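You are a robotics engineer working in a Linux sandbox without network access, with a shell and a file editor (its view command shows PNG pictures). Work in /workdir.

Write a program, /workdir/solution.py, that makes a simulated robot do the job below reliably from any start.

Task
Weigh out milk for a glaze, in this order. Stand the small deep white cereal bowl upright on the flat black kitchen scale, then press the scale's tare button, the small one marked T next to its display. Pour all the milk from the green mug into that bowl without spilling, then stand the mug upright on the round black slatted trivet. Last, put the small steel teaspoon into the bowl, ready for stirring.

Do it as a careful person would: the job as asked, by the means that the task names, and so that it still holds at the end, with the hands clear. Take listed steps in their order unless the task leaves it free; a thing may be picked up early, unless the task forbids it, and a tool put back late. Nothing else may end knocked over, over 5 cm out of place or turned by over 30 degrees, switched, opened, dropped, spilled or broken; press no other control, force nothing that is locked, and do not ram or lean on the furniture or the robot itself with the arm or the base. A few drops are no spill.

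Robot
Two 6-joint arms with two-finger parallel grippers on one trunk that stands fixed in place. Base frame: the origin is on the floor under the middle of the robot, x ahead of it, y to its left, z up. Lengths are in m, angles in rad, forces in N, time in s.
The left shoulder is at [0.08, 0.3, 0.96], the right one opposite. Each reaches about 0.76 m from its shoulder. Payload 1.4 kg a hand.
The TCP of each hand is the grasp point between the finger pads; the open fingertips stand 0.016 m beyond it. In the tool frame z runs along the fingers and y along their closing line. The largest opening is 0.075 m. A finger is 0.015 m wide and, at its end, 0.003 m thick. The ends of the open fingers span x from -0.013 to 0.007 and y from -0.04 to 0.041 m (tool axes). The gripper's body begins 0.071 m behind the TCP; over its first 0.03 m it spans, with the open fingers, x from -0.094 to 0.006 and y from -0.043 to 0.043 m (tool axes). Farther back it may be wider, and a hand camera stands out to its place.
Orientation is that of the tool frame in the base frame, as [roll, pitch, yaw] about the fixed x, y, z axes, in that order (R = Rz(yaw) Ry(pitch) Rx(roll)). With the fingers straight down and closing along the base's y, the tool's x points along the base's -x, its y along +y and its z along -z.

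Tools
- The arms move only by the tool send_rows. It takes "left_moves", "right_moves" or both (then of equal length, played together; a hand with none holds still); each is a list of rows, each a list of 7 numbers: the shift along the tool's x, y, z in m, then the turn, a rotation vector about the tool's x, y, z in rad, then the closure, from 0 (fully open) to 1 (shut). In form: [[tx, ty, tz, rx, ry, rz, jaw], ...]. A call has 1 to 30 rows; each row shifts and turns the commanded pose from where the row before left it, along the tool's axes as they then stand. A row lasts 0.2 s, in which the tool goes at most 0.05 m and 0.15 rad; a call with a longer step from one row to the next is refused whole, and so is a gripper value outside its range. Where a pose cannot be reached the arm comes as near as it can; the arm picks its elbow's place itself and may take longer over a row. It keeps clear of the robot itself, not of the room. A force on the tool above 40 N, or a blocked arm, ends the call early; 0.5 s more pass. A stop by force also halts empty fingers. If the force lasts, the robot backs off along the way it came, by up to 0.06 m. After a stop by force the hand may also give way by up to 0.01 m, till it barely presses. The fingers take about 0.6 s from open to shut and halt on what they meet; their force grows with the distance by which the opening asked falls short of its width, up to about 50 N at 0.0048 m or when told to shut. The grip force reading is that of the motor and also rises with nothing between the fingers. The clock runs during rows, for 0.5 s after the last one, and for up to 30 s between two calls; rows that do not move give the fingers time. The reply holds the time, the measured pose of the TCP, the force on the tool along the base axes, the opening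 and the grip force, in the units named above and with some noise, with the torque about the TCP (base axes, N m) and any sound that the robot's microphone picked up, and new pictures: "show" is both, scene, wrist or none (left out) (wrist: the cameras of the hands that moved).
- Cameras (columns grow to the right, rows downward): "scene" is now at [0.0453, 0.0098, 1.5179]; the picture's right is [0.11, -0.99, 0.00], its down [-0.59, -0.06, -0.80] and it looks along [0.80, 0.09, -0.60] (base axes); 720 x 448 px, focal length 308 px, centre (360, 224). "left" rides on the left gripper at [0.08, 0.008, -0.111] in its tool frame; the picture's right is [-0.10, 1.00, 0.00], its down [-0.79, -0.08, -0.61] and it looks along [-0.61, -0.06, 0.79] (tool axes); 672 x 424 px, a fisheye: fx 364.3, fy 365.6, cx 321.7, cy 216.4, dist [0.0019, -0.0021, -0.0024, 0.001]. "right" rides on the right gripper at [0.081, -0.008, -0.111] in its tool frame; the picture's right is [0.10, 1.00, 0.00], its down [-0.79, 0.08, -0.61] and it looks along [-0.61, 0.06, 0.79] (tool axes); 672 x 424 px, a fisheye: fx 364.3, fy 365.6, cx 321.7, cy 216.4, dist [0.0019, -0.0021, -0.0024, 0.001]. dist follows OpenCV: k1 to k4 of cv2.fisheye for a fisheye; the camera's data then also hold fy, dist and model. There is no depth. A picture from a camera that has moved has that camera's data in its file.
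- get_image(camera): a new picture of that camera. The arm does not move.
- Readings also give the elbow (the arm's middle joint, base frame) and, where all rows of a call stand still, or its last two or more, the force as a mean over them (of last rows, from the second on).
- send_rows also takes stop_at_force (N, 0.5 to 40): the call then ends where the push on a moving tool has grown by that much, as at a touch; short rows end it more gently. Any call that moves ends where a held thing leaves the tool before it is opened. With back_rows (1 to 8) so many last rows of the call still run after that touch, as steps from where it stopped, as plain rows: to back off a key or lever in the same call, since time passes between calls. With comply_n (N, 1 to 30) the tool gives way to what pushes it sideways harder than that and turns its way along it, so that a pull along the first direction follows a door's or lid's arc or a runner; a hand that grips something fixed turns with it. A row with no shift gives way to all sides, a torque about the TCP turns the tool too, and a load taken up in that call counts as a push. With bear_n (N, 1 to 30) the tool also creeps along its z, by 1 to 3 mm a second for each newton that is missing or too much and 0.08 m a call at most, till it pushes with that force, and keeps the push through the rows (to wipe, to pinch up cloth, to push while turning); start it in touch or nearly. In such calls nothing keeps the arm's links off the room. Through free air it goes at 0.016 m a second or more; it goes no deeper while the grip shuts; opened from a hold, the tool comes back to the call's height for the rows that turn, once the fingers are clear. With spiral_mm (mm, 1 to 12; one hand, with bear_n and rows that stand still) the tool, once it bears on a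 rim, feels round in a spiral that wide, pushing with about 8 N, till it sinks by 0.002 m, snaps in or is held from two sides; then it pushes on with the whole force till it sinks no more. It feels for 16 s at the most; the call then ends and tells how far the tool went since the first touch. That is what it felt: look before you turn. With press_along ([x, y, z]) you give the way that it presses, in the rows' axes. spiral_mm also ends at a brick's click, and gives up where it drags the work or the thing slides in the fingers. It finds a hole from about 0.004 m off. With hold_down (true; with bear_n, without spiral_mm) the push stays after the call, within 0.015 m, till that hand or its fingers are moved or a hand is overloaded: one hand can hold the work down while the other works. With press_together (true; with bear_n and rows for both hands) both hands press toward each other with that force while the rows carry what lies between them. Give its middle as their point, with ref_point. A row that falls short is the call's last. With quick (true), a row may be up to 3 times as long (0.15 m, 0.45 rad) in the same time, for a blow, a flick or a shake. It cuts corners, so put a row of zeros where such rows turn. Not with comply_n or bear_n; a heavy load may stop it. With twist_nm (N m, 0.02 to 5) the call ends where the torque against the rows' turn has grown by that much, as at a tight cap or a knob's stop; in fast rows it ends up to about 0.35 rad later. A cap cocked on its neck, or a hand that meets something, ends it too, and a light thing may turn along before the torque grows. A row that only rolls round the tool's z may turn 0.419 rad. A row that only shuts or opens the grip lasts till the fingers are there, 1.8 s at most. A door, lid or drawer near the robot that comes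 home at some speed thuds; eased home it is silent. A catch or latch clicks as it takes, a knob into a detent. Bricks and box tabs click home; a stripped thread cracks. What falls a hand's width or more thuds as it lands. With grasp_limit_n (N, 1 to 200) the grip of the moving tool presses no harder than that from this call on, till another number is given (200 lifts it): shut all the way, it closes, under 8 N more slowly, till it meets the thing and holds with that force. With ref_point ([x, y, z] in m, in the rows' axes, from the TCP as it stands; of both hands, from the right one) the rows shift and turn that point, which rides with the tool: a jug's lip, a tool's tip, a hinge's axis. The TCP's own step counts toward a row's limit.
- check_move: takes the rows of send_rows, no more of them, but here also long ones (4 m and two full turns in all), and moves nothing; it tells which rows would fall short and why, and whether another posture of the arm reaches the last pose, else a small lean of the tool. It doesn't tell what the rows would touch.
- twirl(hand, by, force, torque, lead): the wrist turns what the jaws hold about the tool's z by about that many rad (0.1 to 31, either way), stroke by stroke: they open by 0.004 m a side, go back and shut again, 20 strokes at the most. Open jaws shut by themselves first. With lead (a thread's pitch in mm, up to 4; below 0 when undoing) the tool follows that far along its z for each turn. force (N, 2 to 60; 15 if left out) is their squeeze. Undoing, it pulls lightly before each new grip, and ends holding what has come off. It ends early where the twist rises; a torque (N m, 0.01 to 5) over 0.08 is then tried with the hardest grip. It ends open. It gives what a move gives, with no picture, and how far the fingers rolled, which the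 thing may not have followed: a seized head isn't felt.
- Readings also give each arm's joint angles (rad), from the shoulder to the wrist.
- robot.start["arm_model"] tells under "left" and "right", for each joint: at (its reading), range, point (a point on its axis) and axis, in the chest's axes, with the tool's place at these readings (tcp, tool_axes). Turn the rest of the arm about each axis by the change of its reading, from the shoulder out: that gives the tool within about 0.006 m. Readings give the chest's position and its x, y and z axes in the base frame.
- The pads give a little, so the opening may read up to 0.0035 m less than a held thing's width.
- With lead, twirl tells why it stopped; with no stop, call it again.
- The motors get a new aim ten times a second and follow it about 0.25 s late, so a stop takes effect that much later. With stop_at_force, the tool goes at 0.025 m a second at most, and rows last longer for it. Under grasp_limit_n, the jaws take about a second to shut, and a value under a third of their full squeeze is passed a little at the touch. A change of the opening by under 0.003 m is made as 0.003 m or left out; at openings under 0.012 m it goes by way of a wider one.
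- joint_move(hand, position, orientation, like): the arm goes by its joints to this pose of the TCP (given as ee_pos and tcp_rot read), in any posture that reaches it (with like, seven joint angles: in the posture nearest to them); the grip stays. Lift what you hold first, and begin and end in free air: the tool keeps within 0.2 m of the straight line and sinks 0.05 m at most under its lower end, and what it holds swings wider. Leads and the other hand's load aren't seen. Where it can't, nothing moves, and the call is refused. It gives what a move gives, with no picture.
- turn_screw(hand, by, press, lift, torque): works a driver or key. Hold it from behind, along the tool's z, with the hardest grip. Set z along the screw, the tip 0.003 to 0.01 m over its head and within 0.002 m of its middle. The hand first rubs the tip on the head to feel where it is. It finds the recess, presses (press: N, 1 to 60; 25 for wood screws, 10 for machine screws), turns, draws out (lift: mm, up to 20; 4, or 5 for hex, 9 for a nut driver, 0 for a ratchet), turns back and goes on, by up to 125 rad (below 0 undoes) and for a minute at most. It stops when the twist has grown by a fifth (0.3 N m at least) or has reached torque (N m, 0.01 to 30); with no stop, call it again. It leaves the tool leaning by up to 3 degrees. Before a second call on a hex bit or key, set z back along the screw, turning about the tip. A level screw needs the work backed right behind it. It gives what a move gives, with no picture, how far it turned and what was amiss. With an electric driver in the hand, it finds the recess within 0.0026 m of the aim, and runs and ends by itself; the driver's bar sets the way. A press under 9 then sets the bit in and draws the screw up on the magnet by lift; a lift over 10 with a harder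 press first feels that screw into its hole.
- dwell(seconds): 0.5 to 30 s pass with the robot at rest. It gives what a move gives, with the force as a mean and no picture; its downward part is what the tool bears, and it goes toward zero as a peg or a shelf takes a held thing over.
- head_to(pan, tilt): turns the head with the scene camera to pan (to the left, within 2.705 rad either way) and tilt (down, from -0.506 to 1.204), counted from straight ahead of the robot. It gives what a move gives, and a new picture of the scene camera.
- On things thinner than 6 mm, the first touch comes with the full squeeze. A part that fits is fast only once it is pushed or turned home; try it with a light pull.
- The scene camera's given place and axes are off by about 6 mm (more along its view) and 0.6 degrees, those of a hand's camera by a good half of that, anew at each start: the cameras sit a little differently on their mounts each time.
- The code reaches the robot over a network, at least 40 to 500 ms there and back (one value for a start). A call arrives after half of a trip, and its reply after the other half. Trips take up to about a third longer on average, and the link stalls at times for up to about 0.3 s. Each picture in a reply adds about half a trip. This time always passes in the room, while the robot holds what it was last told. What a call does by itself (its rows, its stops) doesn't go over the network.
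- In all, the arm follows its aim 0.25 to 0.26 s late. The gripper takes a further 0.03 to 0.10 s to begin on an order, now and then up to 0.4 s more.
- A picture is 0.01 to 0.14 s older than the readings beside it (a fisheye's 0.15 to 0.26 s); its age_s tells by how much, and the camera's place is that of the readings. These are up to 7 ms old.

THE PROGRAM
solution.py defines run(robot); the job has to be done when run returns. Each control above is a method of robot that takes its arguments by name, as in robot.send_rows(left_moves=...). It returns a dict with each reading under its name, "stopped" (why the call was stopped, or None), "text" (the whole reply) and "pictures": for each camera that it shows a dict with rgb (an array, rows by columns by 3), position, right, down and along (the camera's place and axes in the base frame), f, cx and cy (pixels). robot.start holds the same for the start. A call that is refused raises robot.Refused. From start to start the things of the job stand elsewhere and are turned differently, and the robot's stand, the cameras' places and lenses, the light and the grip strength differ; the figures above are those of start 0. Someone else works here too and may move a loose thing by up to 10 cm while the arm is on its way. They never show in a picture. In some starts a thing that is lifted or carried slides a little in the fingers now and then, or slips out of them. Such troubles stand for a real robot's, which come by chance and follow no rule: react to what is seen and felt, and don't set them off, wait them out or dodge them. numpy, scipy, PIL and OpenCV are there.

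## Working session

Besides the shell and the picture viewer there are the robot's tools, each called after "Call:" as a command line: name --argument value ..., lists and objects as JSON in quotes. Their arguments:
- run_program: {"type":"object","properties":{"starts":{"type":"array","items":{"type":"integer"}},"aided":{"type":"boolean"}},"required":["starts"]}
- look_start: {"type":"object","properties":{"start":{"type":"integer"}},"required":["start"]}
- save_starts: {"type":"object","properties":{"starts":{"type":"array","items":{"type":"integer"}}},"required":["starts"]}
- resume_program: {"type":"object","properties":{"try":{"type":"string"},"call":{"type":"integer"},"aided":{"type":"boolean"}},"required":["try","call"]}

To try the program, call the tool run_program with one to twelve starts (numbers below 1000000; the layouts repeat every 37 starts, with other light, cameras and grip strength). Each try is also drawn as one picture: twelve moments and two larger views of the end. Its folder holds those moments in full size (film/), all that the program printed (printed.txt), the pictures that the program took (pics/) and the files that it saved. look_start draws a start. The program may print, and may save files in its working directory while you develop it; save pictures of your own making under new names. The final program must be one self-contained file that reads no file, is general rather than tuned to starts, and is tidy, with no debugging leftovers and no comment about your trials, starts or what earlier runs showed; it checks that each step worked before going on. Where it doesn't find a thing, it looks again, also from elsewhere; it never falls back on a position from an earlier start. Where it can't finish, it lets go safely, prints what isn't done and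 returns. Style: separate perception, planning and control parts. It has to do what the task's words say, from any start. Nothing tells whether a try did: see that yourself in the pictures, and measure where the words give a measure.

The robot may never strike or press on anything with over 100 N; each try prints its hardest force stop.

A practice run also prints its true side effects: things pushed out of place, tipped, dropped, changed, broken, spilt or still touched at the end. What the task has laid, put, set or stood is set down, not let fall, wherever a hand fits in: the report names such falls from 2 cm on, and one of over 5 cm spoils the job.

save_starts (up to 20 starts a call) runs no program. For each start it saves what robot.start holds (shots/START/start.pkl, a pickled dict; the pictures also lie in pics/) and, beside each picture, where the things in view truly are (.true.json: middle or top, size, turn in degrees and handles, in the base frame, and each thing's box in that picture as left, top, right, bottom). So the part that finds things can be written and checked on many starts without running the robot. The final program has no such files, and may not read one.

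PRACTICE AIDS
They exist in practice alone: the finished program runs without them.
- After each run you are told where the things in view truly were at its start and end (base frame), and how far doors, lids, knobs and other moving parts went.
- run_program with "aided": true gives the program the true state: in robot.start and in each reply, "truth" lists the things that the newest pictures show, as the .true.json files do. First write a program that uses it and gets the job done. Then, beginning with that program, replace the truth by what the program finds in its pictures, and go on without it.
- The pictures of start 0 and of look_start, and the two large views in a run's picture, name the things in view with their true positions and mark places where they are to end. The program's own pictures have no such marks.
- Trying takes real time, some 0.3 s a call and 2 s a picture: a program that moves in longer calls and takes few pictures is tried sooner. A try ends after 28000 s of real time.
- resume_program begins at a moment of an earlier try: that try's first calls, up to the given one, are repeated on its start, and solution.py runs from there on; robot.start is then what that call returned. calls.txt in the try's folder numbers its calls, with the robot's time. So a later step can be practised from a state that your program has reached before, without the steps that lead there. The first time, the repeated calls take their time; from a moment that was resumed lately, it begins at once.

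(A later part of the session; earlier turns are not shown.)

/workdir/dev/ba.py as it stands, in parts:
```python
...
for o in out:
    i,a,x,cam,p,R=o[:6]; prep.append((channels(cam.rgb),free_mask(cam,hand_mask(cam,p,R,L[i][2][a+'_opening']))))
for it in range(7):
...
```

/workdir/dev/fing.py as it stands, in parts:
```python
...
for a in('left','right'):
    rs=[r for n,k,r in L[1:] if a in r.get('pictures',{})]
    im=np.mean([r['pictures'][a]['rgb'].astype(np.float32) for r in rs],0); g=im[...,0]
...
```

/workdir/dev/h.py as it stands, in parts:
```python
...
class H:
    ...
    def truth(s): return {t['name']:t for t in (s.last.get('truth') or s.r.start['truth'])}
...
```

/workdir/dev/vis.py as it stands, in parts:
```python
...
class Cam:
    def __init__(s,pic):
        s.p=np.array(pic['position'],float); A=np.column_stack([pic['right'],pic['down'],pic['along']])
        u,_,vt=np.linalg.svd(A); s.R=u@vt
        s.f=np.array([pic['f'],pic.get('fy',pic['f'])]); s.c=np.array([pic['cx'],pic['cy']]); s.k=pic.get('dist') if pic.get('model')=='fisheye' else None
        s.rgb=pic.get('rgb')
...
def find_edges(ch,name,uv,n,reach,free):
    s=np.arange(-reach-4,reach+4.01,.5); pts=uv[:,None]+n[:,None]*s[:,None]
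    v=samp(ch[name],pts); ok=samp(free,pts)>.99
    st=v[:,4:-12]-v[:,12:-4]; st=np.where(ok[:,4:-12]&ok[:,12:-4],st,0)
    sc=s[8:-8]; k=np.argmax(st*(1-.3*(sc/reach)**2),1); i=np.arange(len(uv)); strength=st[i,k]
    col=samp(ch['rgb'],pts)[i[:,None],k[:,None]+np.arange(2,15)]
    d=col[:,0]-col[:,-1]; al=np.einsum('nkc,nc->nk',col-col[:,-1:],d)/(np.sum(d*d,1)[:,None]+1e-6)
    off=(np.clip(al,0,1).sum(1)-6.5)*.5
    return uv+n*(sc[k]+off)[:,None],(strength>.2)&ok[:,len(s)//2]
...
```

```bash
mkdir -p /workdir/src; cd /workdir/src; cat > a_base.py <<'E'
import cv2
import numpy as np
from scipy.spatial.transform import Rotation

rad = np.radians
UP = np.array([0.0, 0.0, 1.0])

# Sizes of the things (m). A thing's frame lies in the middle of its foot.
TABLE_Z = 0.88
BOWL_R, BOWL_H = 0.075, 0.068
BOWL_WALL = np.array([[0.030, 0.0], [0.053, 0.018], [0.063, 0.032], [0.070, 0.050], [0.075, 0.068]])
SCALE_W, SCALE_D, SCALE_H = 0.169, 0.2195, 0.018
DISPLAY_AT, DISPLAY_W, DISPLAY_D = np.array([0.0, -0.0856, SCALE_H]), 0.0604, 0.025
BUTTON = np.array([0.055, -0.0858, 0.021])
MUG_R, MUG_H = 0.039, 0.095
MUG_HANDLE = np.array([[0.043, 0, 0.077], [0.052, 0, 0.083], [0.061, 0, 0.080], [0.068, 0, 0.071],
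                       [0.072, 0, 0.058], [0.070, 0, 0.045], [0.064, 0, 0.034], [0.055, 0, 0.024],
                       [0.045, 0, 0.019]])
TRIVET_R, TRIVET_H = 0.090, 0.018

# The hand, in tool axes.
FULL_OPENING = 0.075
FINGERTIP = np.array([-0.002, 0.0, 0.017])


class Failure(Exception):
    """A step cannot be finished."""


# ======================================================================================
# Geometry
# ======================================================================================

def norm(v):
    return float(np.linalg.norm(v))


def unit(v):
    return np.asarray(v, float) / norm(v)


def wrap(angle):
    return (angle + np.pi) % (2 * np.pi) - np.pi


def turn(vector):
    return Rotation.from_rotvec(vector).as_matrix()


def turn_of(matrix):
    return Rotation.from_matrix(matrix).as_rotvec()


def heading(angle):
    return np.array([np.cos(angle), np.sin(angle), 0.0])


def azimuth(v):
    return float(np.arctan2(v[1], v[0]))


def arc(radius, z, start, end, count, closed=False):
    a = np.linspace(start, end, count, endpoint=not closed)
    return np.column_stack([radius * np.cos(a), radius * np.sin(a), np.full(count, z)])


def circle(radius, z, count):
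    return arc(radius, z, 0, 2 * np.pi, count, closed=True)


def spread(points, count, closed=True):
    """Evenly spaced points along a polyline."""
    points = np.vstack([points, points[:1]]) if closed else np.asarray(points)
    s = np.r_[0, np.cumsum(np.linalg.norm(np.diff(points, axis=0), axis=1))]
    t = (np.arange(count) + 0.5) / count * s[-1]
    return np.column_stack([np.interp(t, s, column) for column in points.T])


def rounded_rectangle(width, depth, corner, z):
    signs = [(1, 1), (-1, 1), (-1, -1), (1, -1)]
    return np.vstack([arc(corner, z, k * np.pi / 2, (k + 1) * np.pi / 2, 7)
                      + [sx * (width / 2 - corner), sy * (depth / 2 - corner), 0]
                      for k, (sx, sy) in enumerate(signs)])


class Pose:
    """A rigid transform. Twists are six numbers in base axes: a turn, then a shift."""

    def __init__(self, p, R=None):
        self.p = np.array(p, float)
        self.R = np.eye(3) if R is None else np.array(R, float)

    def __matmul__(self, other):
        if isinstance(other, Pose):
            return Pose(self.p + self.R @ other.p, self.R @ other.R)
        return np.asarray(other) @ self.R.T + self.p

    def inverse(self):
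        return Pose(-self.R.T @ self.p, self.R.T)

    def shifted(self, shift):
        return Pose(self.p + shift, self.R)

    def turned(self, vector, about):
        Q = turn(vector)
        return Pose(about + Q @ (self.p - about), Q @ self.R)

    def twisted(self, twist):
        return Pose(self.p + twist[3:], turn(twist[:3]) @ self.R)

    def twist_to(self, other):
        return np.r_[turn_of(other.R @ self.R.T), other.p - self.p]

    def toward(self, other, share):
        return self.twisted(share * self.twist_to(other))

    @property
    def yaw(self):
        return azimuth(self.R[:, 0])

    @property
    def tilt(self):
        return float(np.arccos(np.clip(self.R[2, 2], -1, 1)))


def upright(p, yaw=0.0):
    return Pose(p, turn(UP * yaw))


def tool_at(p, bearing, pitch, roll=0.0, point=(0, 0, 0)):
    """The tool pose with `point` (tool axes) at p and the fingers along `bearing`, `pitch`
    below level. With no roll they close sideways and the camera hangs below them."""
    z = np.cos(pitch) * heading(bearing) - np.sin(pitch) * UP
    y = heading(bearing + np.pi / 2)
    R = np.column_stack([np.cross(y, z), y, z]) @ turn([0, 0, roll])
    return Pose(p - R @ np.asarray(point, float), R)


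class Kinematics:
    """Closed-form model of one arm, with its measures taken from the robot's own arm model."""

    MOVING = [0, 1, 3, 4, 5, 6]

    def __init__(self, start, side):
        model = start["arm_model"][side]
        at, points, self.limits = (np.array(model[key])[self.MOVING] for key in ("at", "point", "range"))
        self.sign = 1 if side == "left" else -1
        self.base = np.array(start["chest position"]) + [points[0, 0], points[0, 1], points[1, 2]]
        upper, fore = points[2] - points[1], points[3] - points[2]
        self.offset = norm((points[1] - points[0])[:2])
        self.upper, self.fore = norm(upper), norm(fore)
        self.straight = at[2] - np.arccos(unit(upper) @ unit(fore))
        in_tool = (points - model["tcp"]) @ np.array(model["tool_axes"]).T
        self.wrist = np.array([in_tool[5, 0], 0.0, in_tool[4, 2]])
        self.link = in_tool[4, 2] - in_tool[3, 2]

    def chain(self, q):
        """Shoulder, elbow, wrist joint and wrist centre, then the tool's pose."""
        out = heading(-self.sign * q[0])
        pitch = q[1] + q[2] + q[3]

        def leaning(angle):
            return np.sin(angle) * out + np.cos(angle) * UP

        joints = self.base + np.cumsum([self.offset * out, self.upper * leaning(q[1]),
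                                        self.fore * leaning(q[1] + q[2] - self.straight),
                                        self.link * leaning(pitch)], axis=0)
        swing, roll = self.sign * (q[4] - np.pi / 2), -self.sign * q[5]
        z = np.cos(swing) * leaning(pitch) + np.sin(swing) * np.array([-out[1], out[0], 0.0])
        x = leaning(pitch + np.pi / 2)
        y = np.cross(z, x)
        c, s = np.cos(roll), np.sin(roll)
        R = np.column_stack([c * x + s * y, c * y - s * x, z])
        return joints, Pose(joints[3] - R @ self.wrist, R)

    def pose(self, q):
        return self.chain(q)[1]

    def solve(self, pose):
        """The joint angles, and how much farther the arm could stretch (below 0: out of reach)."""
        centre = pose @ self.wrist - self.base
        bearing = azimuth(centre)
        out, side = heading(bearing), heading(bearing + np.pi / 2)
        z = pose.R[:, 2]
        pitch = wrap(np.arctan2(z @ out, z[2]) - np.pi / 2) + np.pi / 2
        swing = np.arcsin(np.clip(z @ side, -1, 1))
        r = centre @ out - self.offset - self.link * np.sin(pitch)
        h = centre[2] - self.link * np.cos(pitch)
        span = np.hypot(r, h)
        bend = np.arccos(np.clip((span ** 2 - self.upper ** 2 - self.fore ** 2)
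                                 / (2 * self.upper * self.fore), -1, 1))
        lift = np.arctan2(r, h) - np.arctan2(self.fore * np.sin(bend), self.upper + self.fore * np.cos(bend))
        x = np.cos(pitch) * out - np.sin(pitch) * UP
        roll = np.arctan2(z @ np.cross(x, pose.R[:, 0]), pose.R[:, 0] @ x)
        q = np.array([-self.sign * bearing, lift, bend + self.straight, pitch - lift - bend - self.straight,
                      np.pi / 2 + self.sign * swing, -self.sign * roll])
        return q, self.upper + self.fore - span

    def room(self, q):
        """The least angle that is left to a joint's end."""
        return min(np.min(q - self.limits[:, 0]), np.min(self.limits[:, 1] - q))

    def jacobian(self, q):
        joints, tool = self.chain(q)
        out = heading(-self.sign * q[0])
        side = np.array([-out[1], out[0], 0.0])
        pitch = q[1] + q[2] + q[3]
        axes = np.array([-self.sign * UP, side, side, side,
                         self.sign * (np.sin(pitch) * UP - np.cos(pitch) * out), -self.sign * tool.R[:, 2]])
        origins = np.vstack([self.base, joints, joints[3]])
        return np.vstack([axes.T, np.cross(axes, tool.p - origins).T])

    def bearing(self, p):
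        return azimuth(p - self.base)

    def distance(self, p):
        return norm((p - self.base)[:2])


def read_pose(reply, side):
    return Pose(reply[side + "_ee_pos"], Rotation.from_euler("xyz", reply[side + "_tcp_rot"]).as_matrix())


def read_joints(reply, side):
    return np.array(reply[side + "_joint angles"])[Kinematics.MOVING]
E
cat > b_see.py <<'E'


# ======================================================================================
# Perception
# ======================================================================================

class Camera:
    """A pinhole or fisheye camera; the pose's axes are right, down and along."""

    def __init__(self, data, pose=None):
        self.data = data
        if pose is None:
            u, _, vt = np.linalg.svd(np.column_stack([data["right"], data["down"], data["along"]]))
            pose = Pose(data["position"], u @ vt)
        self.pose = pose
        self.focal = np.array([data["f"], data.get("fy", data["f"])])
        self.centre = np.array([data["cx"], data["cy"]])

    def at(self, pose):
        return Camera(self.data, pose)

    def project(self, points):
        v = (points - self.pose.p) @ self.pose.R
        if self.data.get("model") != "fisheye":
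            return v[..., :2] / np.maximum(v[..., 2:], 0.02) * self.focal + self.centre
        r = np.maximum(np.hypot(v[..., 0], v[..., 1]), 1e-9)
        angle = np.arctan2(r, v[..., 2])
        bent = angle * np.polyval([*self.data["dist"][::-1], 1.0], np.minimum(angle, 1.3) ** 2)
        return v[..., :2] * (bent / r)[..., None] * self.focal + self.centre

    def pixels_per_metre(self, points):
        return self.focal[0] / np.linalg.norm(points - self.pose.p, axis=-1)


class Picture:
    """A picture with the readings beside it, and maps in which each kind of thing stands out."""

    def __init__(self, reply, source):
        self.reply, self.source = reply, source
        self.nominal = Camera(reply["pictures"][source])
        self.rgb = cv2.GaussianBlur(reply["pictures"][source]["rgb"].astype(np.float32), (0, 0), 0.8)
        red, green, blue = cv2.split(np.log(self.rgb + 12))
        self.maps = {"grey": blue - 1.15 * red, "dark": -0.6 * red, "white": 1.5 * blue - red,
                     "green": 2 * green - 2.3 * red, "bright": 0.6 * green}
        self.free = np.ones(red.shape, np.float32)
        self.camera = self.nominal

    def hide(self, hulls):
        """Leave out of account what lies within these point sets (in pixels)."""
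        covered = np.zeros(self.free.shape, np.uint8)
        for pixels in hulls:
            cv2.fillConvexPoly(covered, cv2.convexHull(np.clip(pixels, -3000, 3000).astype(np.int32)), 1)
        self.free = 1.0 - cv2.dilate(covered, np.ones((7, 7), np.uint8)).astype(np.float32)

    def sees(self, pixels):
        return sample(self.free, pixels, cv2.BORDER_CONSTANT) > 0.99

    def contrast(self, kind, pixels, normals, gap):
        """How much more of this kind the inside of each outline point shows than the outside."""
        inner, outer = pixels - gap * normals, pixels + gap * normals
        step = sample(self.maps[kind], inner) - sample(self.maps[kind], outer)
        return np.clip(step, -0.6, 0.6) * (self.sees(inner) & self.sees(outer))

    def edges(self, kind, pixels, normals, reach):
        """Along each normal, the distance to the best edge within `reach` pixels, and whether there is one."""
        offsets = np.arange(-reach - 4, reach + 4.01, 0.5)
        line = pixels[:, None] + normals[:, None] * offsets[:, None]
        values, seen = sample(self.maps[kind], line), self.sees(line)
        steps = (values[:, 4:-12] - values[:, 12:-4]) * (seen[:, 4:-12] & seen[:, 12:-4])
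        offsets = offsets[8:-8]
        best = np.argmax(steps * (1 - 0.3 * (offsets / reach) ** 2), axis=1)
        rows = np.arange(len(pixels))
        colours = sample(self.rgb, line)[rows[:, None], best[:, None] + np.arange(2, 15)]
        span = colours[:, 0] - colours[:, -1]
        mix = np.einsum("nkc,nc->nk", colours - colours[:, -1:], span) / (np.sum(span ** 2, 1)[:, None] + 1e-6)
        return offsets[best] + 0.5 * (np.clip(mix, 0, 1).sum(1) - 6.5), steps[rows, best] > 0.15


def sample(image, pixels, border=cv2.BORDER_REPLICATE):
    grid = np.ascontiguousarray(pixels, np.float32).reshape(-1, pixels.shape[-2], 2)
    values = cv2.remap(image, grid, None, cv2.INTER_LINEAR, borderMode=border)
    return values.reshape(pixels.shape[:-1] + image.shape[2:])


class Outline:
    """A closed curve on a thing, the kind of map that is high inside it, and how far the visible
    edge lies outside it (for the middle line of a round bar)."""

    def __init__(self, points, kind, swell=0.0, used=None):
        self.points, self.kind, self.swell = points, kind, swell
        self.used = np.ones(len(points), bool) if used is None else used

    def seen(self, camera, points):
        """Pixels and outward normals, given the curve's points in the base frame."""
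        pixels = camera.project(points)
        along = np.roll(pixels, -1, axis=-2) - np.roll(pixels, 1, axis=-2)
        normals = along[..., ::-1] * [1, -1] / (np.linalg.norm(along, axis=-1, keepdims=True) + 1e-9)
        outward = np.sum(normals * (pixels - pixels.mean(-2, keepdims=True)), axis=(-1, -2), keepdims=True)
        normals = normals * np.sign(outward)
        return pixels + normals * self.swell * camera.pixels_per_metre(points)[..., None], normals


def outlines(name, eye):
    """The outlines of a thing in its own frame, as they show from `eye` (in that frame)."""
    if name == "scale":
        plate = rounded_rectangle(SCALE_W - 0.002, SCALE_D - 0.002, 0.019, SCALE_H - 0.001)
        display = rounded_rectangle(DISPLAY_W, DISPLAY_D, 0.0005, 0.0) + DISPLAY_AT
        return [Outline(spread(plate, 80), "grey", 0.001), Outline(spread(display, 28), "bright")]
    if name == "trivet":
        return [Outline(circle(TRIVET_R - 0.004, TRIVET_H - 0.0035, 64), "grey", 0.004)]
    if name == "bowl":
        return [Outline(circle(BOWL_R - 0.002, BOWL_H - 0.0005, 64), "white", 0.002)]
    facing = azimuth(eye)
    half = np.arccos(MUG_R / max(norm(eye[:2]), 1.05 * MUG_R))
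    foot = arc(MUG_R - 0.003, 0.002, facing - half, facing + half, 21)
    wall = arc(MUG_R, 0.008, facing - half, facing + half, 2)
    rim = arc(MUG_R + 0.0003, MUG_H, facing + half, facing - half, 21)
    return [Outline(spread(np.vstack([foot, wall[1:], rim, wall[:1]]), 72), "green")]


def finger_outlines(opening):
    """The fingers as their own camera sees them, in tool axes."""
    loop = spread(FINGER_EDGE, 44) + [0, opening / 2, 0]
    return [Outline(loop * [1, sign, 1], "dark", used=loop[:, 2] > -0.042) for sign in (1, -1)]


FINGER_EDGE = 0.001 * np.array([[3, 24.5, -50], [3, 21, -40], [3, 12.6, -20], [3, 8.6, -10], [3, 6.2, 0],
                                [3, 3.7, 14], [3, 2.5, 17.5], [2, 0, 17.5], [-13, 0, 12], [-23, 0, 0],
                                [-35, 0, -20], [-46, 0, -36], [-50, 0, -50]])


class Belief:
    """A Kalman filter over where the things are and how far the cameras and hands lie from where
    they are read. Every picture corrects all of it, by the edges of the things in view."""

    RESTING = [1e-4, 1e-4, 0.2, 0.02, 0.02, 2e-4]
    HELD = [0.12, 0.12, 0.12, 0.006, 0.006, 0.006]
    DRIFT = np.array([0.004] * 3 + [0.0013] * 3)

    def __init__(self, kinematics):
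        self.kinematics = kinematics
        spreads = {"scene": [0.011] * 3 + [0.007] * 3}
        for side in kinematics:
            spreads[side] = [0.022] * 6 + [0.04] * 3 + [0.015] * 3 + [0.003] * 3
            spreads[side + " drift"] = self.DRIFT
            spreads[side + " camera"] = [0.007] * 3 + [0.004] * 3
        spreads.update({name: self.RESTING for name in ("scale", "bowl", "mug", "trivet")})
        ends = np.cumsum([len(s) for s in spreads.values()])
        self.block = {name: slice(end - len(s), end) for (name, s), end in zip(spreads.items(), ends)}
        self.mean = np.zeros(ends[-1])
        self.cov = np.diag(np.concatenate(list(spreads.values())) ** 2)
        self.anchor = {}
        self.last_joints = {}

    # ---- what is believed

    def knows(self, name):
        return name in self.anchor

    def thing(self, name):
        return self.anchor[name].twisted(self.mean[self.block[name]])

    def put(self, name, pose, spreads=RESTING):
        """Start a thing's estimate afresh."""
        block = self.block[name]
        self.anchor[name] = pose
        self.mean[block] = self.cov[block, :] = self.cov[:, block] = 0
        self.cov[block, block] = np.diag(np.square(spreads))

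    def forget(self, name):
        self.anchor.pop(name, None)

    def drift_kept(self, side, q):
        """The share of the hand's unexplained error at the last picture that still holds at q."""
        last = self.last_joints.get(side)
        return 0.0 if last is None else np.exp(-norm(q - last) ** 2 / 0.6)

    def hand_errors(self, side, q, R):
        """The matrix that takes the state to the twist from a hand's reading to its true pose."""
        J = self.kinematics[side].jacobian(q)
        matrix = np.zeros((6, len(self.mean)))
        matrix[:, self.block[side]] = np.hstack([J, -J[:, 1:4] * J[5, 1:4], np.kron(np.eye(2), R)])
        matrix[:, self.block[side + " drift"]] = np.eye(6) * self.drift_kept(side, q)
        return matrix

    def hand(self, side, q, read):
        return read.twisted(self.hand_errors(side, q, read.R) @ self.mean)

    def camera(self, picture):
        """The true camera of a picture, and how its twist depends on the state: by way of
        its mount, and by way of the hand that carries it."""
        side, pose = picture.source, picture.nominal.pose
        by_mount, by_hand = np.zeros((2, 6, len(self.mean)))
        by_mount[:, self.block["scene" if side == "scene" else side + " camera"]] = np.kron(np.eye(2), pose.R)
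        pose = pose.twisted(by_mount @ self.mean)
        if side != "scene":
            q, read = read_joints(picture.reply, side), read_pose(picture.reply, side)
            pose = self.hand(side, q, read) @ read.inverse() @ pose
            by_hand = self.hand_errors(side, q, read.R)
            by_hand[3:] += np.cross(by_hand[:3].T, pose.p - read.p).T
        return picture.nominal.at(pose), by_mount, by_hand

    def picture_hand(self, picture, side):
        return self.hand(side, read_joints(picture.reply, side), read_pose(picture.reply, side))

    # ---- taking in a picture

    def take(self, reply, source):
        """Wrap a new picture, and mask the robot's own parts in it."""
        picture = Picture(reply, source)
        if source != "scene":
            q, block = read_joints(reply, source), self.block[source + " drift"]
            kept = self.drift_kept(source, q)
            self.mean[block] *= kept
            self.cov[block, :] *= kept
            self.cov[:, block] *= kept
            self.cov[block, block] += np.diag((1.02 - kept ** 2) * self.DRIFT ** 2)
            self.last_joints[source] = q
        self.mask_robot(picture)
        return picture

    def mask_robot(self, picture):
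        picture.camera = camera = self.camera(picture)[0]
        ball = np.vstack([np.eye(3), -np.eye(3)])
        finger = np.vstack([spread(FINGER_EDGE, 40), [[0.004, 0.027, -0.054], [0.004, 0.026, -0.07]]])
        body = np.array([[x, y, z] for x in (-0.094, 0.006) for y in (-0.06, 0.06) for z in (-0.066, -0.085)])
        parts = []
        for side in self.kinematics if picture.source == "scene" else [picture.source]:
            hand = self.picture_hand(picture, side)
            shift = [0, picture.reply[side + "_opening"] / 2, 0]
            parts += [hand @ ((finger + shift) * [1, sign, 1]) for sign in (1, -1)] + [hand @ body]
            if picture.source == "scene":
                joints = self.kinematics[side].chain(read_joints(picture.reply, side))[0]
                joints = np.vstack([joints, hand @ [[-0.044, 0, -0.1], [0.085, 0, -0.115]]])
                parts += [np.vstack([a + r * ball, b + r * ball])
                          for a, b, r in zip(joints, joints[1:], (0.06, 0.06, 0.055, 0.045, 0.022))]
        picture.hide([camera.project(part) for part in parts])

    def curves(self, picture, name):
        """A thing's outlines, or the fingers', each with its points in the base frame."""
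        if name == "fingers":
            hand = self.picture_hand(picture, picture.source)
            return [(o, hand @ o.points) for o in finger_outlines(picture.reply[picture.source + "_opening"])]
        pose = self.thing(name)
        return [(o, pose @ o.points) for o in outlines(name, pose.inverse() @ picture.camera.pose.p)]

    def measure(self, picture, name, reach):
        """Edge misfits (in standard deviations) with their gradients, and the number of points in view."""
        camera, by_mount, by_hand = self.camera(picture)
        picture.camera = camera
        misfits, gradients, in_view = [], [], 0
        for outline, points in self.curves(picture, name):
            pixels, normals = outline.seen(camera, points)
            offsets, found = picture.edges(outline.kind, pixels, normals, reach)
            visible = outline.used & picture.sees(pixels - 3 * normals) & picture.sees(pixels + 3 * normals)
            in_view += visible.sum()
            keep = found & visible
            if not keep.any():
                continue
            points, normals = points[keep], normals[keep]
            moves = camera.project(points + 1e-5 * np.eye(3)[:, None]) - camera.project(points)
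            g = np.einsum("knc,nc->nk", moves, normals) / 1e-5
            rows = -np.hstack([np.cross(points - camera.pose.p, g), g])
            rows = rows @ (by_mount if name == "fingers" else by_mount + by_hand)
            if name != "fingers":
                rows[:, self.block[name]] += np.hstack([np.cross(points - self.thing(name).p, g), g])
            model_error = 0.0002 if name == "fingers" else 0.0006
            deviation = np.hypot(0.5, model_error * camera.pixels_per_metre(points))
            misfits.append(offsets[keep] / deviation)
            gradients.append(rows / deviation[:, None])
        return np.concatenate(misfits + [[]]), np.vstack(gradients + [np.zeros((0, len(self.mean)))]), in_view

    def support(self, picture, name):
        """The share of a thing's visible outline that lies on edges, or None if too little is in view."""
        misfits, _, in_view = self.measure(picture, name, 3)
        return np.sum(np.abs(misfits) < 2) / in_view if in_view >= 20 else None

    def align(self, picture, names, by, block):
        """Turn the camera, by way of one block of the state, until the outlines lie near their edges."""
        camera = picture.camera
        curves = [(o, *o.seen(camera, points)) for name in names for o, points in self.curves(picture, name)]
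        deviation = np.sqrt(np.trace(by[:3] @ self.cov @ by[:3].T) / 3 + np.trace(by[3:] @ self.cov @ by[3:].T) / 0.06)
        steps = np.arange(0, min(2.5 * deviation, 0.14), 0.01)
        steps = np.r_[-steps[:0:-1], steps]
        turns = [camera.pose.R @ [a, b, 0] for a in steps for b in steps]
        scores = np.zeros(len(turns))
        for (outline, pixels, normals), points in zip(curves, (p for n in names for _, p in self.curves(picture, n))):
            rays = points - camera.pose.p
            moved = camera.project(points - np.cross(np.array(turns)[:, None], rays)) - camera.project(points)
            scores += picture.contrast(outline.kind, pixels + moved, normals, 4) @ outline.used
        self.mean[block] += np.linalg.lstsq(by[:, block], np.r_[turns[np.argmax(scores)], 0, 0, 0], rcond=None)[0]

    def fit(self, picture, names, reaches=(10, 6, 3, 3), align=None):
        """One filter update from the edges of these things. Those that do not lie where they were
        believed to are left out; returns the support of each."""
        prior, information = self.mean.copy(), np.linalg.inv(self.cov)
        supports, names = {}, list(names)
        while names:
            if align:
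                self.align(picture, names, *align)
            for reach in reaches:
                parts = [self.measure(picture, name, reach) for name in names]
                misfit, H = np.concatenate([p[0] for p in parts]), np.vstack([p[1] for p in parts])
                step = np.zeros(len(prior))
                for width in (reach, reach / 2, reach / 3):
                    weight = 0.2 / (1 + ((misfit - H @ step) / width) ** 2)
                    normal = information + H.T @ (H * weight[:, None])
                    step = np.linalg.solve(normal, H.T @ (weight * misfit) - information @ (self.mean - prior))
                self.mean += step
            supports.update({name: self.support(picture, name) for name in names})
            worst = min(names, key=lambda name: -1 if supports[name] is None else supports[name])
            if (supports[worst] or 0) >= 0.5:
                self.cov = np.linalg.inv(normal)
                self.cov = (self.cov + self.cov.T) / 2
                break
            names = [name for name in names if name != worst and supports[name] is not None]
            self.mean = prior.copy()
        picture.camera = self.camera(picture)[0]
        return supports

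    def fit_fingers(self, picture):
        """Learn how a hand's camera sits on its mount from the fingers in its picture."""
        picture.hide([])
        block = self.block[picture.source + " camera"]
        self.fit(picture, ["fingers"], align=(self.camera(picture)[1], slice(block.start, block.start + 6)))
        self.mask_robot(picture)

    def fit_hand(self, picture, names):
        """Learn where a hand truly is from things whose places are known."""
        block = self.block[picture.source + " drift"]
        return self.fit(picture, names, (14, 10, 6, 3, 3), align=(self.camera(picture)[2], block))

    def search(self, picture, name, region, z=TABLE_Z, step=0.008):
        """The upright poses within a region (x from, x to, y from, y to) at which a thing's outlines
        show best, the best one first."""
        camera = picture.camera
        xs, ys = np.arange(region[0], region[1], step), np.arange(region[2], region[3], step)
        places = np.array([[x, y, z] for x in xs for y in ys])
        middle = places.mean(0)
        gap = max(2.0, 0.7 * step * camera.pixels_per_metre(middle))
        eye = camera.pose.p - places
        if name == "scale":
            yaws = [np.full(len(places), a) for a in np.arange(0, 2 * np.pi, rad(10))]
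        else:
            yaws = [np.arctan2(eye[:, 1], eye[:, 0])]
        scores = np.zeros((len(yaws), len(places)))
        for score, yaw in zip(scores, yaws):
            c, s = np.cos(yaw)[:, None], np.sin(yaw)[:, None]
            for outline in outlines(name, np.array([norm((camera.pose.p - middle)[:2]), 0, eye[0, 2]])):
                x, y, h = outline.points[::2].T
                points = places[:, None] + np.stack([c * x - s * y, s * x + c * y, h + 0 * c], axis=-1)
                kind = "dark" if name == "trivet" else outline.kind
                score += picture.contrast(kind, *outline.seen(camera, points), gap).sum(1)
        best, poses = scores.max(0), []
        for _ in range(3):
            k = np.argmax(best)
            poses.append(upright(places[k], yaws[np.argmax(scores[:, k])][k] if name == "scale" else 0.0))
            best = np.where(np.linalg.norm(places - places[k], axis=1) < 0.04, -np.inf, best)
        return poses

    def locate(self, picture, name, region, z=TABLE_Z, step=0.008):
        """Find a thing anew within a region. Nothing changes if it does not show there."""
        before = self.mean.copy(), self.cov.copy(), dict(self.anchor)
        for pose in self.search(picture, name, region, z, step):
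            self.put(name, pose)
            if (self.fit(picture, [name])[name] or 0) >= 0.6:
                return True
            self.mean, self.cov, self.anchor = before[0].copy(), before[1].copy(), dict(before[2])
        picture.camera = self.camera(picture)[0]
        return False
E
cat > /workdir/dev/mk.sh <<'E'
#!/bin/bash
cd /workdir; cat src/[a-z]_*.py > dev/sol.py
E
chmod +x /workdir/dev/mk.sh; /workdir/dev/mk.sh; cd /workdir
cat > dev/t_scene.py <<'E'
import sys,pickle,json,time; sys.path.insert(0,'/workdir/dev')
from sol import *
NM={'scale':'kitchen scale','bowl':'cereal bowl','mug':'mug','trivet':'trivet','spoon':'teaspoon'}
def tpose(t):
    a=rad(t['yaw']); c=np.array([*t['centre'][:2],t['foot_top_z'][0]])
    return upright(c-(0.019*heading(a) if t['name']=='mug' else 0),a)
if __name__=='__main__':
  for s in range(0,40,2):
    d=pickle.load(open(f'shots/{s}/start.pkl','rb')); T={x['name']:x for x in json.load(open(f'shots/{s}/pics/000_scene.true.json'))['things']}
    K={a:Kinematics(d,a) for a in('left','right')}; B=Belief(K); t0=time.time(); pic=B.take(d,'scene'); o=f'{s}'
    if s==0:
        k=K['left']; q=np.array([.3,.5,1.2,.4,1.2,.7]); print(k.__dict__,k.solve(k.pose(q)))
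        for k in K.values(): print(abs(k.jacobian(q)-np.array([k.pose(q).twist_to(k.pose(q+1e-6*e))/1e-6 for e in np.eye(6)]).T).max())
    for n in('scale','bowl','mug','trivet'):
        ok=B.locate(pic,n,(.42,.95,-.55,.65),step=.012 if n=='scale' else .008)
        o+=f' | {n} '+(f"{((B.thing(n).p-tpose(T[NM[n]]).p)[:2]*1000).round()} {B.support(pic,n):.2f}" if ok else 'NONE')
    print(o,np.degrees(wrap(B.thing('scale').yaw-rad(T['kitchen scale']['yaw']))).round(1),f'{time.time()-t0:.1f}s')
E
python3 dev/t_scene.py
```

```text
{'limits': array([[-2.58309,  3.01942],
       [-1.53589,  2.05949],
       [ 0.03491,  3.05433],
       [-1.53589,  1.53589],
       [ 0.03491,  3.10669],
       [-2.05949,  2.05949]]), 'sign': 1, 'base': array([0.06  , 0.3001, 0.96  ]), 'offset': 0.020000249998437525, 'upper': 0.26399556814461866, 'fore': 0.2522759798316122, 'straight': np.float64(0.23992173897182667), 'wrist': array([-0.04393672,  0.        , -0.16630667]), 'link': np.float64(0.07399085999999996)} (array([0.3, 0.5, 1.2, 0.4, 1.2, 0.7]), np.float64(0.05831865206290682))
2.622769832427707e-07
2.622922613410017e-07
0 | scale [ 2. 14.] 0.88 | bowl [ 1. 11.] 0.98 | mug [ 6. 11.] 0.85 | trivet [ 2. 15.] 0.88 0.6 1.6s
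2 | scale [-8. -1.] 0.92 | bowl [-5. -2.] 0.93 | mug [-6. -1.] 0.92 | trivet [-8.  2.] 0.85 -0.2 1.5s
4 | scale [-2. -6.] 0.84 | bowl [-3. -9.] 1.00 | mug [ 1. -8.] 0.79 | trivet [-2. -4.] 0.98 -0.0 1.4s
6 | scale [-5. -8.] 0.85 | bowl [ -5. -11.] 0.98 | mug [ -4. -10.] 0.82 | trivet [-9. -6.] 0.88 -0.4 1.5s
8 | scale [ -1. -10.] 0.84 | bowl [ -1. -14.] 0.91 | mug [  2. -10.] 0.90 | trivet [-5. -7.] 0.94 -0.4 1.4s
10 | scale [-13.  -3.] 0.84 | bowl [-15.  -7.] 1.00 | mug [-12.  -8.] 0.74 | trivet [-14.  -3.] 0.81 -0.1 1.4s
12 | scale [-11.  10.] 0.87 | bowl [-11.   5.] 0.98 | mug [-11.   8.] 0.89 | trivet [-15.  11.] 0.90 -0.2 1.4s
14 | scale [-13.  12.] 0.85 | bowl [-16.   9.] 1.00 | mug [-11.  10.] 0.81 | trivet [-11.  10.] 0.86 0.6 1.4s
16 | scale [2. 0.] 0.84 | bowl [ 0. -5.] 0.94 | mug [ 2. -4.] 0.85 | trivet [-1. -1.] 0.88 -0.6 1.3s
18 | scale [-1. -7.] 0.88 | bowl [  0. -10.] 0.98 | mug [ 2. -7.] 0.90 | trivet [-1. -4.] 0.89 -0.3 1.2s
20 | scale [-8. 11.] 0.85 | bowl [-13.   6.] 0.98 | mug [-7. 10.] 0.88 | trivet [-5. 11.] 0.74 0.7 1.5s
22 | scale [-1.  3.] 0.85 | bowl [-5. -1.] 0.97 | mug [2. 1.] 0.88 | trivet [-2.  5.] 0.91 0.4 1.5s
24 | scale [-7. -8.] 0.85 | bowl [-11. -12.] 0.97 | mug [-6. -8.] 0.83 | trivet [-6. -4.] 0.94 0.3 1.5s
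26 | scale [-5. -4.] 0.86 | bowl [-6. -9.] 0.97 | mug [-3. -7.] 0.83 | trivet [-4. -3.] 0.97 -0.1 1.5s
28 | scale [-4.  3.] 0.84 | bowl [-10.  -3.] 0.95 | mug [-3. -4.] 0.76 | trivet [-2. -2.] 0.90 0.2 1.6s
30 | scale [-4. 10.] 0.84 | bowl [-6.  3.] 0.94 | mug [-3.  4.] 0.82 | trivet [-8.  7.] 0.87 0.4 1.4s
32 | scale [-7. -5.] 0.83 | bowl [-11.  -9.] 0.95 | mug [-8. -8.] 0.78 | trivet [-10.  -4.] 0.88 -0.1 1.5s
34 | scale [ 1. -2.] 0.86 | bowl [-6. -9.] 0.98 | mug [ 8. -5.] 0.89 | trivet [ 3. -4.] 0.86 0.3 1.4s
36 | scale [-9. -2.] 0.88 | bowl [-11.  -5.] 0.98 | mug [-6. -3.] 0.90 | trivet [-9. -0.] 0.96 -0.0 1.4s
38 | scale [-4. -1.] 0.85 | bowl [-2. -5.] 1.00 | mug [-1. -2.] 0.79 | trivet [-7.  2.] 1.00 0.0 1.4s
```

```bash
cd /workdir/src; df -h /workdir | tail -1; python3 - <<'E'
s=open('b_see.py').read()
s=s.replace('''        self.centre = np.array([data["cx"], data["cy"]])
''','''        self.fisheye = data.get("model") == "fisheye"
        self.centre = np.array([data["cx"], data["cy"]]) - (0.0 if self.fisheye else 0.5)
''').replace('if self.data.get("model") != "fisheye":','if not self.fisheye:')
open('b_see.py','w').write(s)
E
cat > d_plan.py <<'E'


# ======================================================================================
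# Planning
# ======================================================================================

def hand_spheres(opening):
    """Spheres (x, y, z, radius in tool axes) that outline a hand."""
    finger = np.array([[-0.003, 0.002, 0.013, 0.004], [-0.001, 0.003, 0.0, 0.004], [-0.017, 0.003, 0.0, 0.004],
                       [-0.003, 0.007, -0.02, 0.007], [-0.028, 0.006, -0.02, 0.007],
                       [-0.008, 0.013, -0.052, 0.013], [-0.044, 0.012, -0.052, 0.013]]) + [0, opening / 2, 0, 0]
    body = [[x, y, -0.086, 0.015] for x in (-0.08, -0.044, -0.008) for y in (-0.035, 0.0, 0.035)]
    camera = [[0.087, 0, -0.119, 0.019], [0.05, 0, -0.117, 0.01]]
    wrist = [[-0.044, 0, z, 0.038] for z in (-0.13, -0.17)]
    return np.vstack([finger, finger * [1, -1, 1, 1], body, camera, wrist])


def distance_to(name, pose, points):
    """How far points lie outside a thing, taken as a simple solid."""
    x, y, z = np.moveaxis(pose.inverse() @ points, -1, 0)
    if name == "scale":
        aside, top = np.maximum(np.abs(x) - SCALE_W / 2, np.abs(y) - SCALE_D / 2), SCALE_H
    elif name == "bowl":
        aside, top = np.hypot(x, y) - np.interp(z, BOWL_WALL[:, 1], BOWL_WALL[:, 0]), BOWL_H
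    elif name == "trivet":
        aside, top = np.hypot(x, y) - TRIVET_R, TRIVET_H
    elif name == "mug":
        aside, top = np.hypot(x, y) - MUG_R, MUG_H
    else:
        return np.linalg.norm((points[..., None, :] - pose @ MUG_HANDLE), axis=-1).min(-1) - 0.007
    above = z - top
    return np.where((aside > 0) & (above > 0), np.hypot(aside, above), np.maximum(aside, above))


class Planner:
    """Answers whether one arm can take a pose, and how much room the hand has there."""

    def __init__(self, side, belief):
        self.side, self.belief, self.kinematics = side, belief, belief.kinematics[side]

    def joints(self, pose):
        """The motor angles that truly put the hand at this pose, and the stretch that is left."""
        q, _ = self.kinematics.solve(pose)
        for _ in range(2):
            error = self.belief.hand_errors(self.side, q, pose.R) @ self.belief.mean
            q, slack = self.kinematics.solve(pose.twisted(-error))
        return q, slack

    def reaches(self, pose, slack=0.005, room=0.08):
        q, left = self.joints(pose)
        return left > slack and self.kinematics.room(q) > room

    def clearance(self, pose, opening, ignore=()):
        spheres = hand_spheres(opening)
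        points = pose @ spheres[:, :3]
        gaps = [] if "table" in ignore else [points[:, 2] - TABLE_Z]
        for name, owner in (("scale",) * 2, ("bowl",) * 2, ("trivet",) * 2, ("mug",) * 2, ("handle", "mug")):
            if name not in ignore and self.belief.knows(owner):
                gaps.append(distance_to(name, self.belief.thing(owner), points))
        return float(np.min(np.array(gaps) - spheres[:, 3])) if gaps else 1.0

    def parking(self):
        sign = self.kinematics.sign
        return tool_at(self.kinematics.base + [0.24, 0.1 * sign, 0.1], 0.3 * sign, rad(62))

    def viewpoint(self, target, pitch, swing=0.0, roll=0.0, distance=0.14):
        """A free pose near the one asked for, from which the hand's camera looks at the target."""
        bearing = self.kinematics.bearing(target) + swing
        for extra in np.arange(0, 0.25, 0.02):
            for tilt in (pitch, pitch - rad(8), pitch - rad(16)):
                pose = tool_at(target, bearing, tilt, roll, point=(0, 0, distance + extra))
                if self.reaches(pose, 0.015) and self.clearance(pose, FULL_OPENING) > 0.04:
                    return pose
        return None
E
cat > e_ctl.py <<'E'


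# ======================================================================================
# Control
# ======================================================================================

class Link:
    """The robot, with its newest readings."""

    def __init__(self, robot):
        self.robot, self.reply = robot, robot.start

    def call(self, tool, **arguments):
        reply = getattr(self.robot, tool)(**arguments)
        self.reply = {**self.reply, **reply}
        return self.reply


class Arm:
    """Moves one hand through true poses. The joints are soft and stick, so the command leads the
    aim by the friction, by the sag under a load, and by whatever else the readings show."""

    FRICTION = rad([0.15, 0.8, 0.65, 0.5, 0.33, 0.33])
    SOFTNESS = np.array([0.0, 1 / 80, 1 / 80, 1 / 40, 1 / 10, 1 / 10])
    ROW_TIME = 0.2

    def __init__(self, side, link, belief):
        self.side, self.link, self.belief = side, link, belief
        self.plan = Planner(side, belief)
        self.kinematics = self.plan.kinematics
        self.closure = 0.0
        self.weight, self.weight_at = 0.0, np.zeros(3)
        self.restart(read_pose(link.reply, side))

    def restart(self, command):
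        self.command = command
        self.aim = self.kinematics.solve(command)[0]
        self.lead, self.bias = np.zeros(6), np.zeros(6)

    def reading(self, key):
        return self.link.reply[f"{self.side}_{key}"]

    @property
    def opening(self):
        return self.reading("opening")

    @property
    def pose(self):
        """Where the hand truly is."""
        return self.belief.hand(self.side, read_joints(self.link.reply, self.side), read_pose(self.link.reply, self.side))

    @property
    def aimed(self):
        """Where the hand is meant to be."""
        return self.pose_at(self.aim)

    def pose_at(self, q):
        return self.belief.hand(self.side, q, self.kinematics.pose(q))

    def sag(self, q):
        force = -self.weight * UP
        lever = self.kinematics.pose(q).R @ self.weight_at
        return self.SOFTNESS * (self.kinematics.jacobian(q).T @ np.r_[np.cross(lever, force), force])

    def rows_through(self, path):
        rows = []
        for q in path:
            self.lead = np.clip(self.lead + 3 * (q - self.aim), -self.FRICTION, self.FRICTION)
            self.aim = q
            motors = q + self.lead + self.bias - self.sag(q)
            motors[2] = max(motors[2], self.kinematics.straight + 0.1)
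            origin, goal = self.command, self.kinematics.pose(np.clip(motors, *(self.kinematics.limits + [0.01, -0.01]).T))
            twist = origin.twist_to(goal)
            count = 1 + int(max(norm(twist[:3]) / 0.145, norm(twist[3:]) / 0.048))
            for k in range(1, count + 1):
                target = origin.toward(goal, k / count)
                step = self.command.inverse() @ target
                rows.append([*step.p.tolist(), *turn_of(step.R).tolist(), self.closure])
                self.command = target
        return rows

    def send(self, rows, **options):
        """Play rows; returns why they were cut short, if they were."""
        for first in range(0, len(rows), 30):
            reply = self.link.call("send_rows", **{self.side + "_moves": rows[first:first + 30]}, **options)
            if reply["stopped"] or "out of reach" in reply["text"]:
                self.restart(read_pose(reply, self.side))
                return reply["stopped"] or "out of reach"
        return None

    def follow(self, pose_at, speed, turn_rate, in_joints=False, **options):
        """Follow a path, given as a function of the share done, with a gentle start and end."""
        as_pose = self.kinematics.pose if in_joints else (lambda pose: pose)
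        probes = [as_pose(pose_at(share)) for share in np.linspace(0, 1, 9)]
        twists = np.array([a.twist_to(b) for a, b in zip(probes, probes[1:])])
        seconds = max(np.linalg.norm(twists[:, 3:], axis=1).sum() / speed,
                      np.linalg.norm(twists[:, :3], axis=1).sum() / turn_rate)
        count = int(np.ceil(seconds / self.ROW_TIME)) + 1
        pace = np.minimum(np.minimum(np.arange(count) + 0.7, np.arange(count)[::-1] + 0.7), 3.0)
        path = [pose_at(share) for share in np.cumsum(pace) / pace.sum()]
        if not in_joints:
            path = [self.plan.joints(pose)[0] for pose in path]
        return self.send(self.rows_through(path), **options)

    def line(self, goal, speed=0.08, turn_rate=0.4, **options):
        origin = self.aimed
        return self.follow(lambda share: origin.toward(goal, share), speed, turn_rate, **options)

    def swing(self, goal, speed=0.17, turn_rate=0.55):
        """Go by the joints, which is always possible."""
        origin, target = self.aim, self.plan.joints(goal)[0]
        return self.follow(lambda share: origin + share * (target - origin), speed, turn_rate, in_joints=True)

    def settle(self, goal, tolerance=0.002, tries=4):
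        """Creep until the readings put the hand at the goal; returns the distance that is left."""
        for _ in range(tries):
            twist = self.pose.twist_to(goal)
            if norm(twist[3:]) < tolerance and norm(twist[:3]) < 10 * tolerance:
                break
            target = self.plan.joints(goal)[0]
            J = self.kinematics.jacobian(target) * np.array([0.15] * 3 + [1.0] * 3)[:, None]
            error = np.linalg.solve(J.T @ J + 0.015 ** 2 * np.eye(6), J.T @ np.r_[0.15 * twist[:3], twist[3:]])
            lag = np.clip(error - (target - self.aim), -0.03, 0.03)
            reverse = (error * self.lead < 0) & (np.abs(error) > 0.003)
            self.bias += lag
            self.lead = np.where(reverse, -0.4 * self.lead, self.lead)
            self.send(self.rows_through([target]))
        return norm(goal.p - self.pose.p)

    def grip(self, opening, force=None):
        """Set the fingers; returns why that was cut short, if it was."""
        self.closure = float(np.clip(1 - opening / FULL_OPENING, 0, 1))
        options = {} if force is None else {"grasp_limit_n": force}
        return self.send([[0.0] * 6 + [self.closure]] * 2, **options)

    def wait(self, seconds):
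        self.link.call("dwell", seconds=seconds)

    def sync(self):
        """Command the present aim outright, so that the rows again start from a known pose."""
        pose = self.kinematics.pose(self.aim)
        self.link.call("joint_move", hand=self.side, position=pose.p.tolist(),
                       orientation=Rotation.from_matrix(pose.R).as_euler("xyz").tolist())
        self.restart(pose)
E
cat > /workdir/dev/harn.py <<'E'
import pickle,cv2,numpy as np,inspect
from sol import *
NM={'scale':'kitchen scale','bowl':'cereal bowl','mug':'mug','trivet':'trivet','spoon':'teaspoon'}
def tpose(t):
    a=rad(t['yaw']); c=np.array([*t['centre'][:2],t['foot_top_z'][0]])
    return upright(c-(0.019*heading(a) if t['name']=='mug' else 0),a)
def pack(r):
    r=dict(r); r['pictures']={c:{**p,'rgb':cv2.imencode('.png',p['rgb'])[1]} for c,p in r.get('pictures',{}).items()}; return r
def unpack(r):
    r=dict(r); r['pictures']={c:{**p,'rgb':cv2.imdecode(p['rgb'],1)} for c,p in r.get('pictures',{}).items()}; return r
class Rec:
    def __init__(s,robot): s._r=robot; s.start=robot.start; s.Refused=robot.Refused; s.log=[('start',{},pack(robot.start))]; s.truth={t['name']:t for t in robot.start.get('truth',[])}
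    def __getattr__(s,n):
        def f(**k):
            r=getattr(s._r,n)(**k); s.log.append((n,k,pack(r))); s.truth.update({t['name']:t for t in r.get('truth') or []})
            for l in r['text'].split('\n'):
                if not l.startswith(('t:','left_','right_','chest','head','left joints','right joints')) and n!='get_image': print(f'    #{len(s.log)-1}>',l[:200])
            return r
        return f
    def save(s): pickle.dump(s.log,open('log.pkl','wb'))
def load(run): return [(n,k,unpack(r)) for n,k,r in pickle.load(open(f'/workdir/runs/{run}/log.pkl','rb'))]
def overlay(B,pic,names):
    im=cv2.resize(pic.reply['pictures'][pic.source]['rgb'][...,::-1],None,fx=1,fy=1).copy(); im[pic.free<.5]//=2
    for n in names:
        if n=='fingers' or B.knows(n):
            for o,P in B.curves(pic,n):
                for u in o.seen(pic.camera,P)[0]: cv2.circle(im,tuple(np.round(np.clip(u,-1e4,1e4)).astype(int).tolist()),1,(0,0,255),-1)
    return im
def mm(v): return (np.asarray(v)*1000).round(1)
def dg(v): return np.degrees(v).round(1)
E
cd /workdir; dev/mk.sh
cat > solution.py <<'E'
import sys
sys.path.insert(0,'/workdir/dev')
from harn import *
def run(robot):
    robot=Rec(robot)
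    try:
        link=Link(robot); B=Belief({a:Kinematics(robot.start,a) for a in('left','right')}); arms={a:Arm(a,link,B) for a in B.kinematics}
        for arm in arms.values():
            arm.swing(arm.plan.parking()); arm.sync()
        pic=B.take(link.call('head_to',pan=0.05,tilt=0.78),'scene'); names=['scale','bowl','mug','trivet']
        for n in names: print(n,B.locate(pic,n,(.42,.95,-.55,.65),step=.012 if n=='scale' else .008))
        for a,views in (('left',[('scale',60,0,0),('bowl',65,-15,-50),('scale',45,15,40),('scale',70,-10,-80)]),('right',[('scale',50,0,0),('mug',55,20,-50),('trivet',65,0,50),('mug',45,-10,0)])):
            arm=arms[a]
            for n,pi,sw,ro in views:
                v=arm.plan.viewpoint(B.thing(n).p,rad(pi),rad(sw),rad(ro))
                if v is None: print('no view'); continue
                arm.swing(v); e0=v.twist_to(arm.pose); n0=len(robot.log); arm.settle(v); e1=v.twist_to(arm.pose); n1=len(robot.log)
                pic=B.take(link.call('get_image',camera=a),a); B.fit_fingers(pic); before=arm.pose; s=B.fit_hand(pic,names); d=before.twist_to(arm.pose)
                print(a[0],n,'lag',mm(e0[3:]),n1-n0,mm(e1[3:]),'innov',dg(d[:3]),mm(d[3:]),{k[0]:v and round(float(v),2) for k,v in s.items()})
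                cv2.imwrite(f'o{n1}.png',overlay(B,pic,names+['fingers']))
            print(' mount',dg(B.mean[B.block[a+' camera']][:3]),mm(B.mean[B.block[a+' camera']][3:]),'joints',dg(B.mean[B.block[a]][:6]),'tool',dg(B.mean[B.block[a]][9:12]),mm(B.mean[B.block[a]][12:]))
            arm.swing(arm.plan.parking())
        print('err',[mm(B.thing(n).p-tpose(robot.truth[NM[n]]).p)[:2] for n in names])
    finally: robot.save()
E
```

```text
/dev/vda        252G  1.7G   80G   3% /
```

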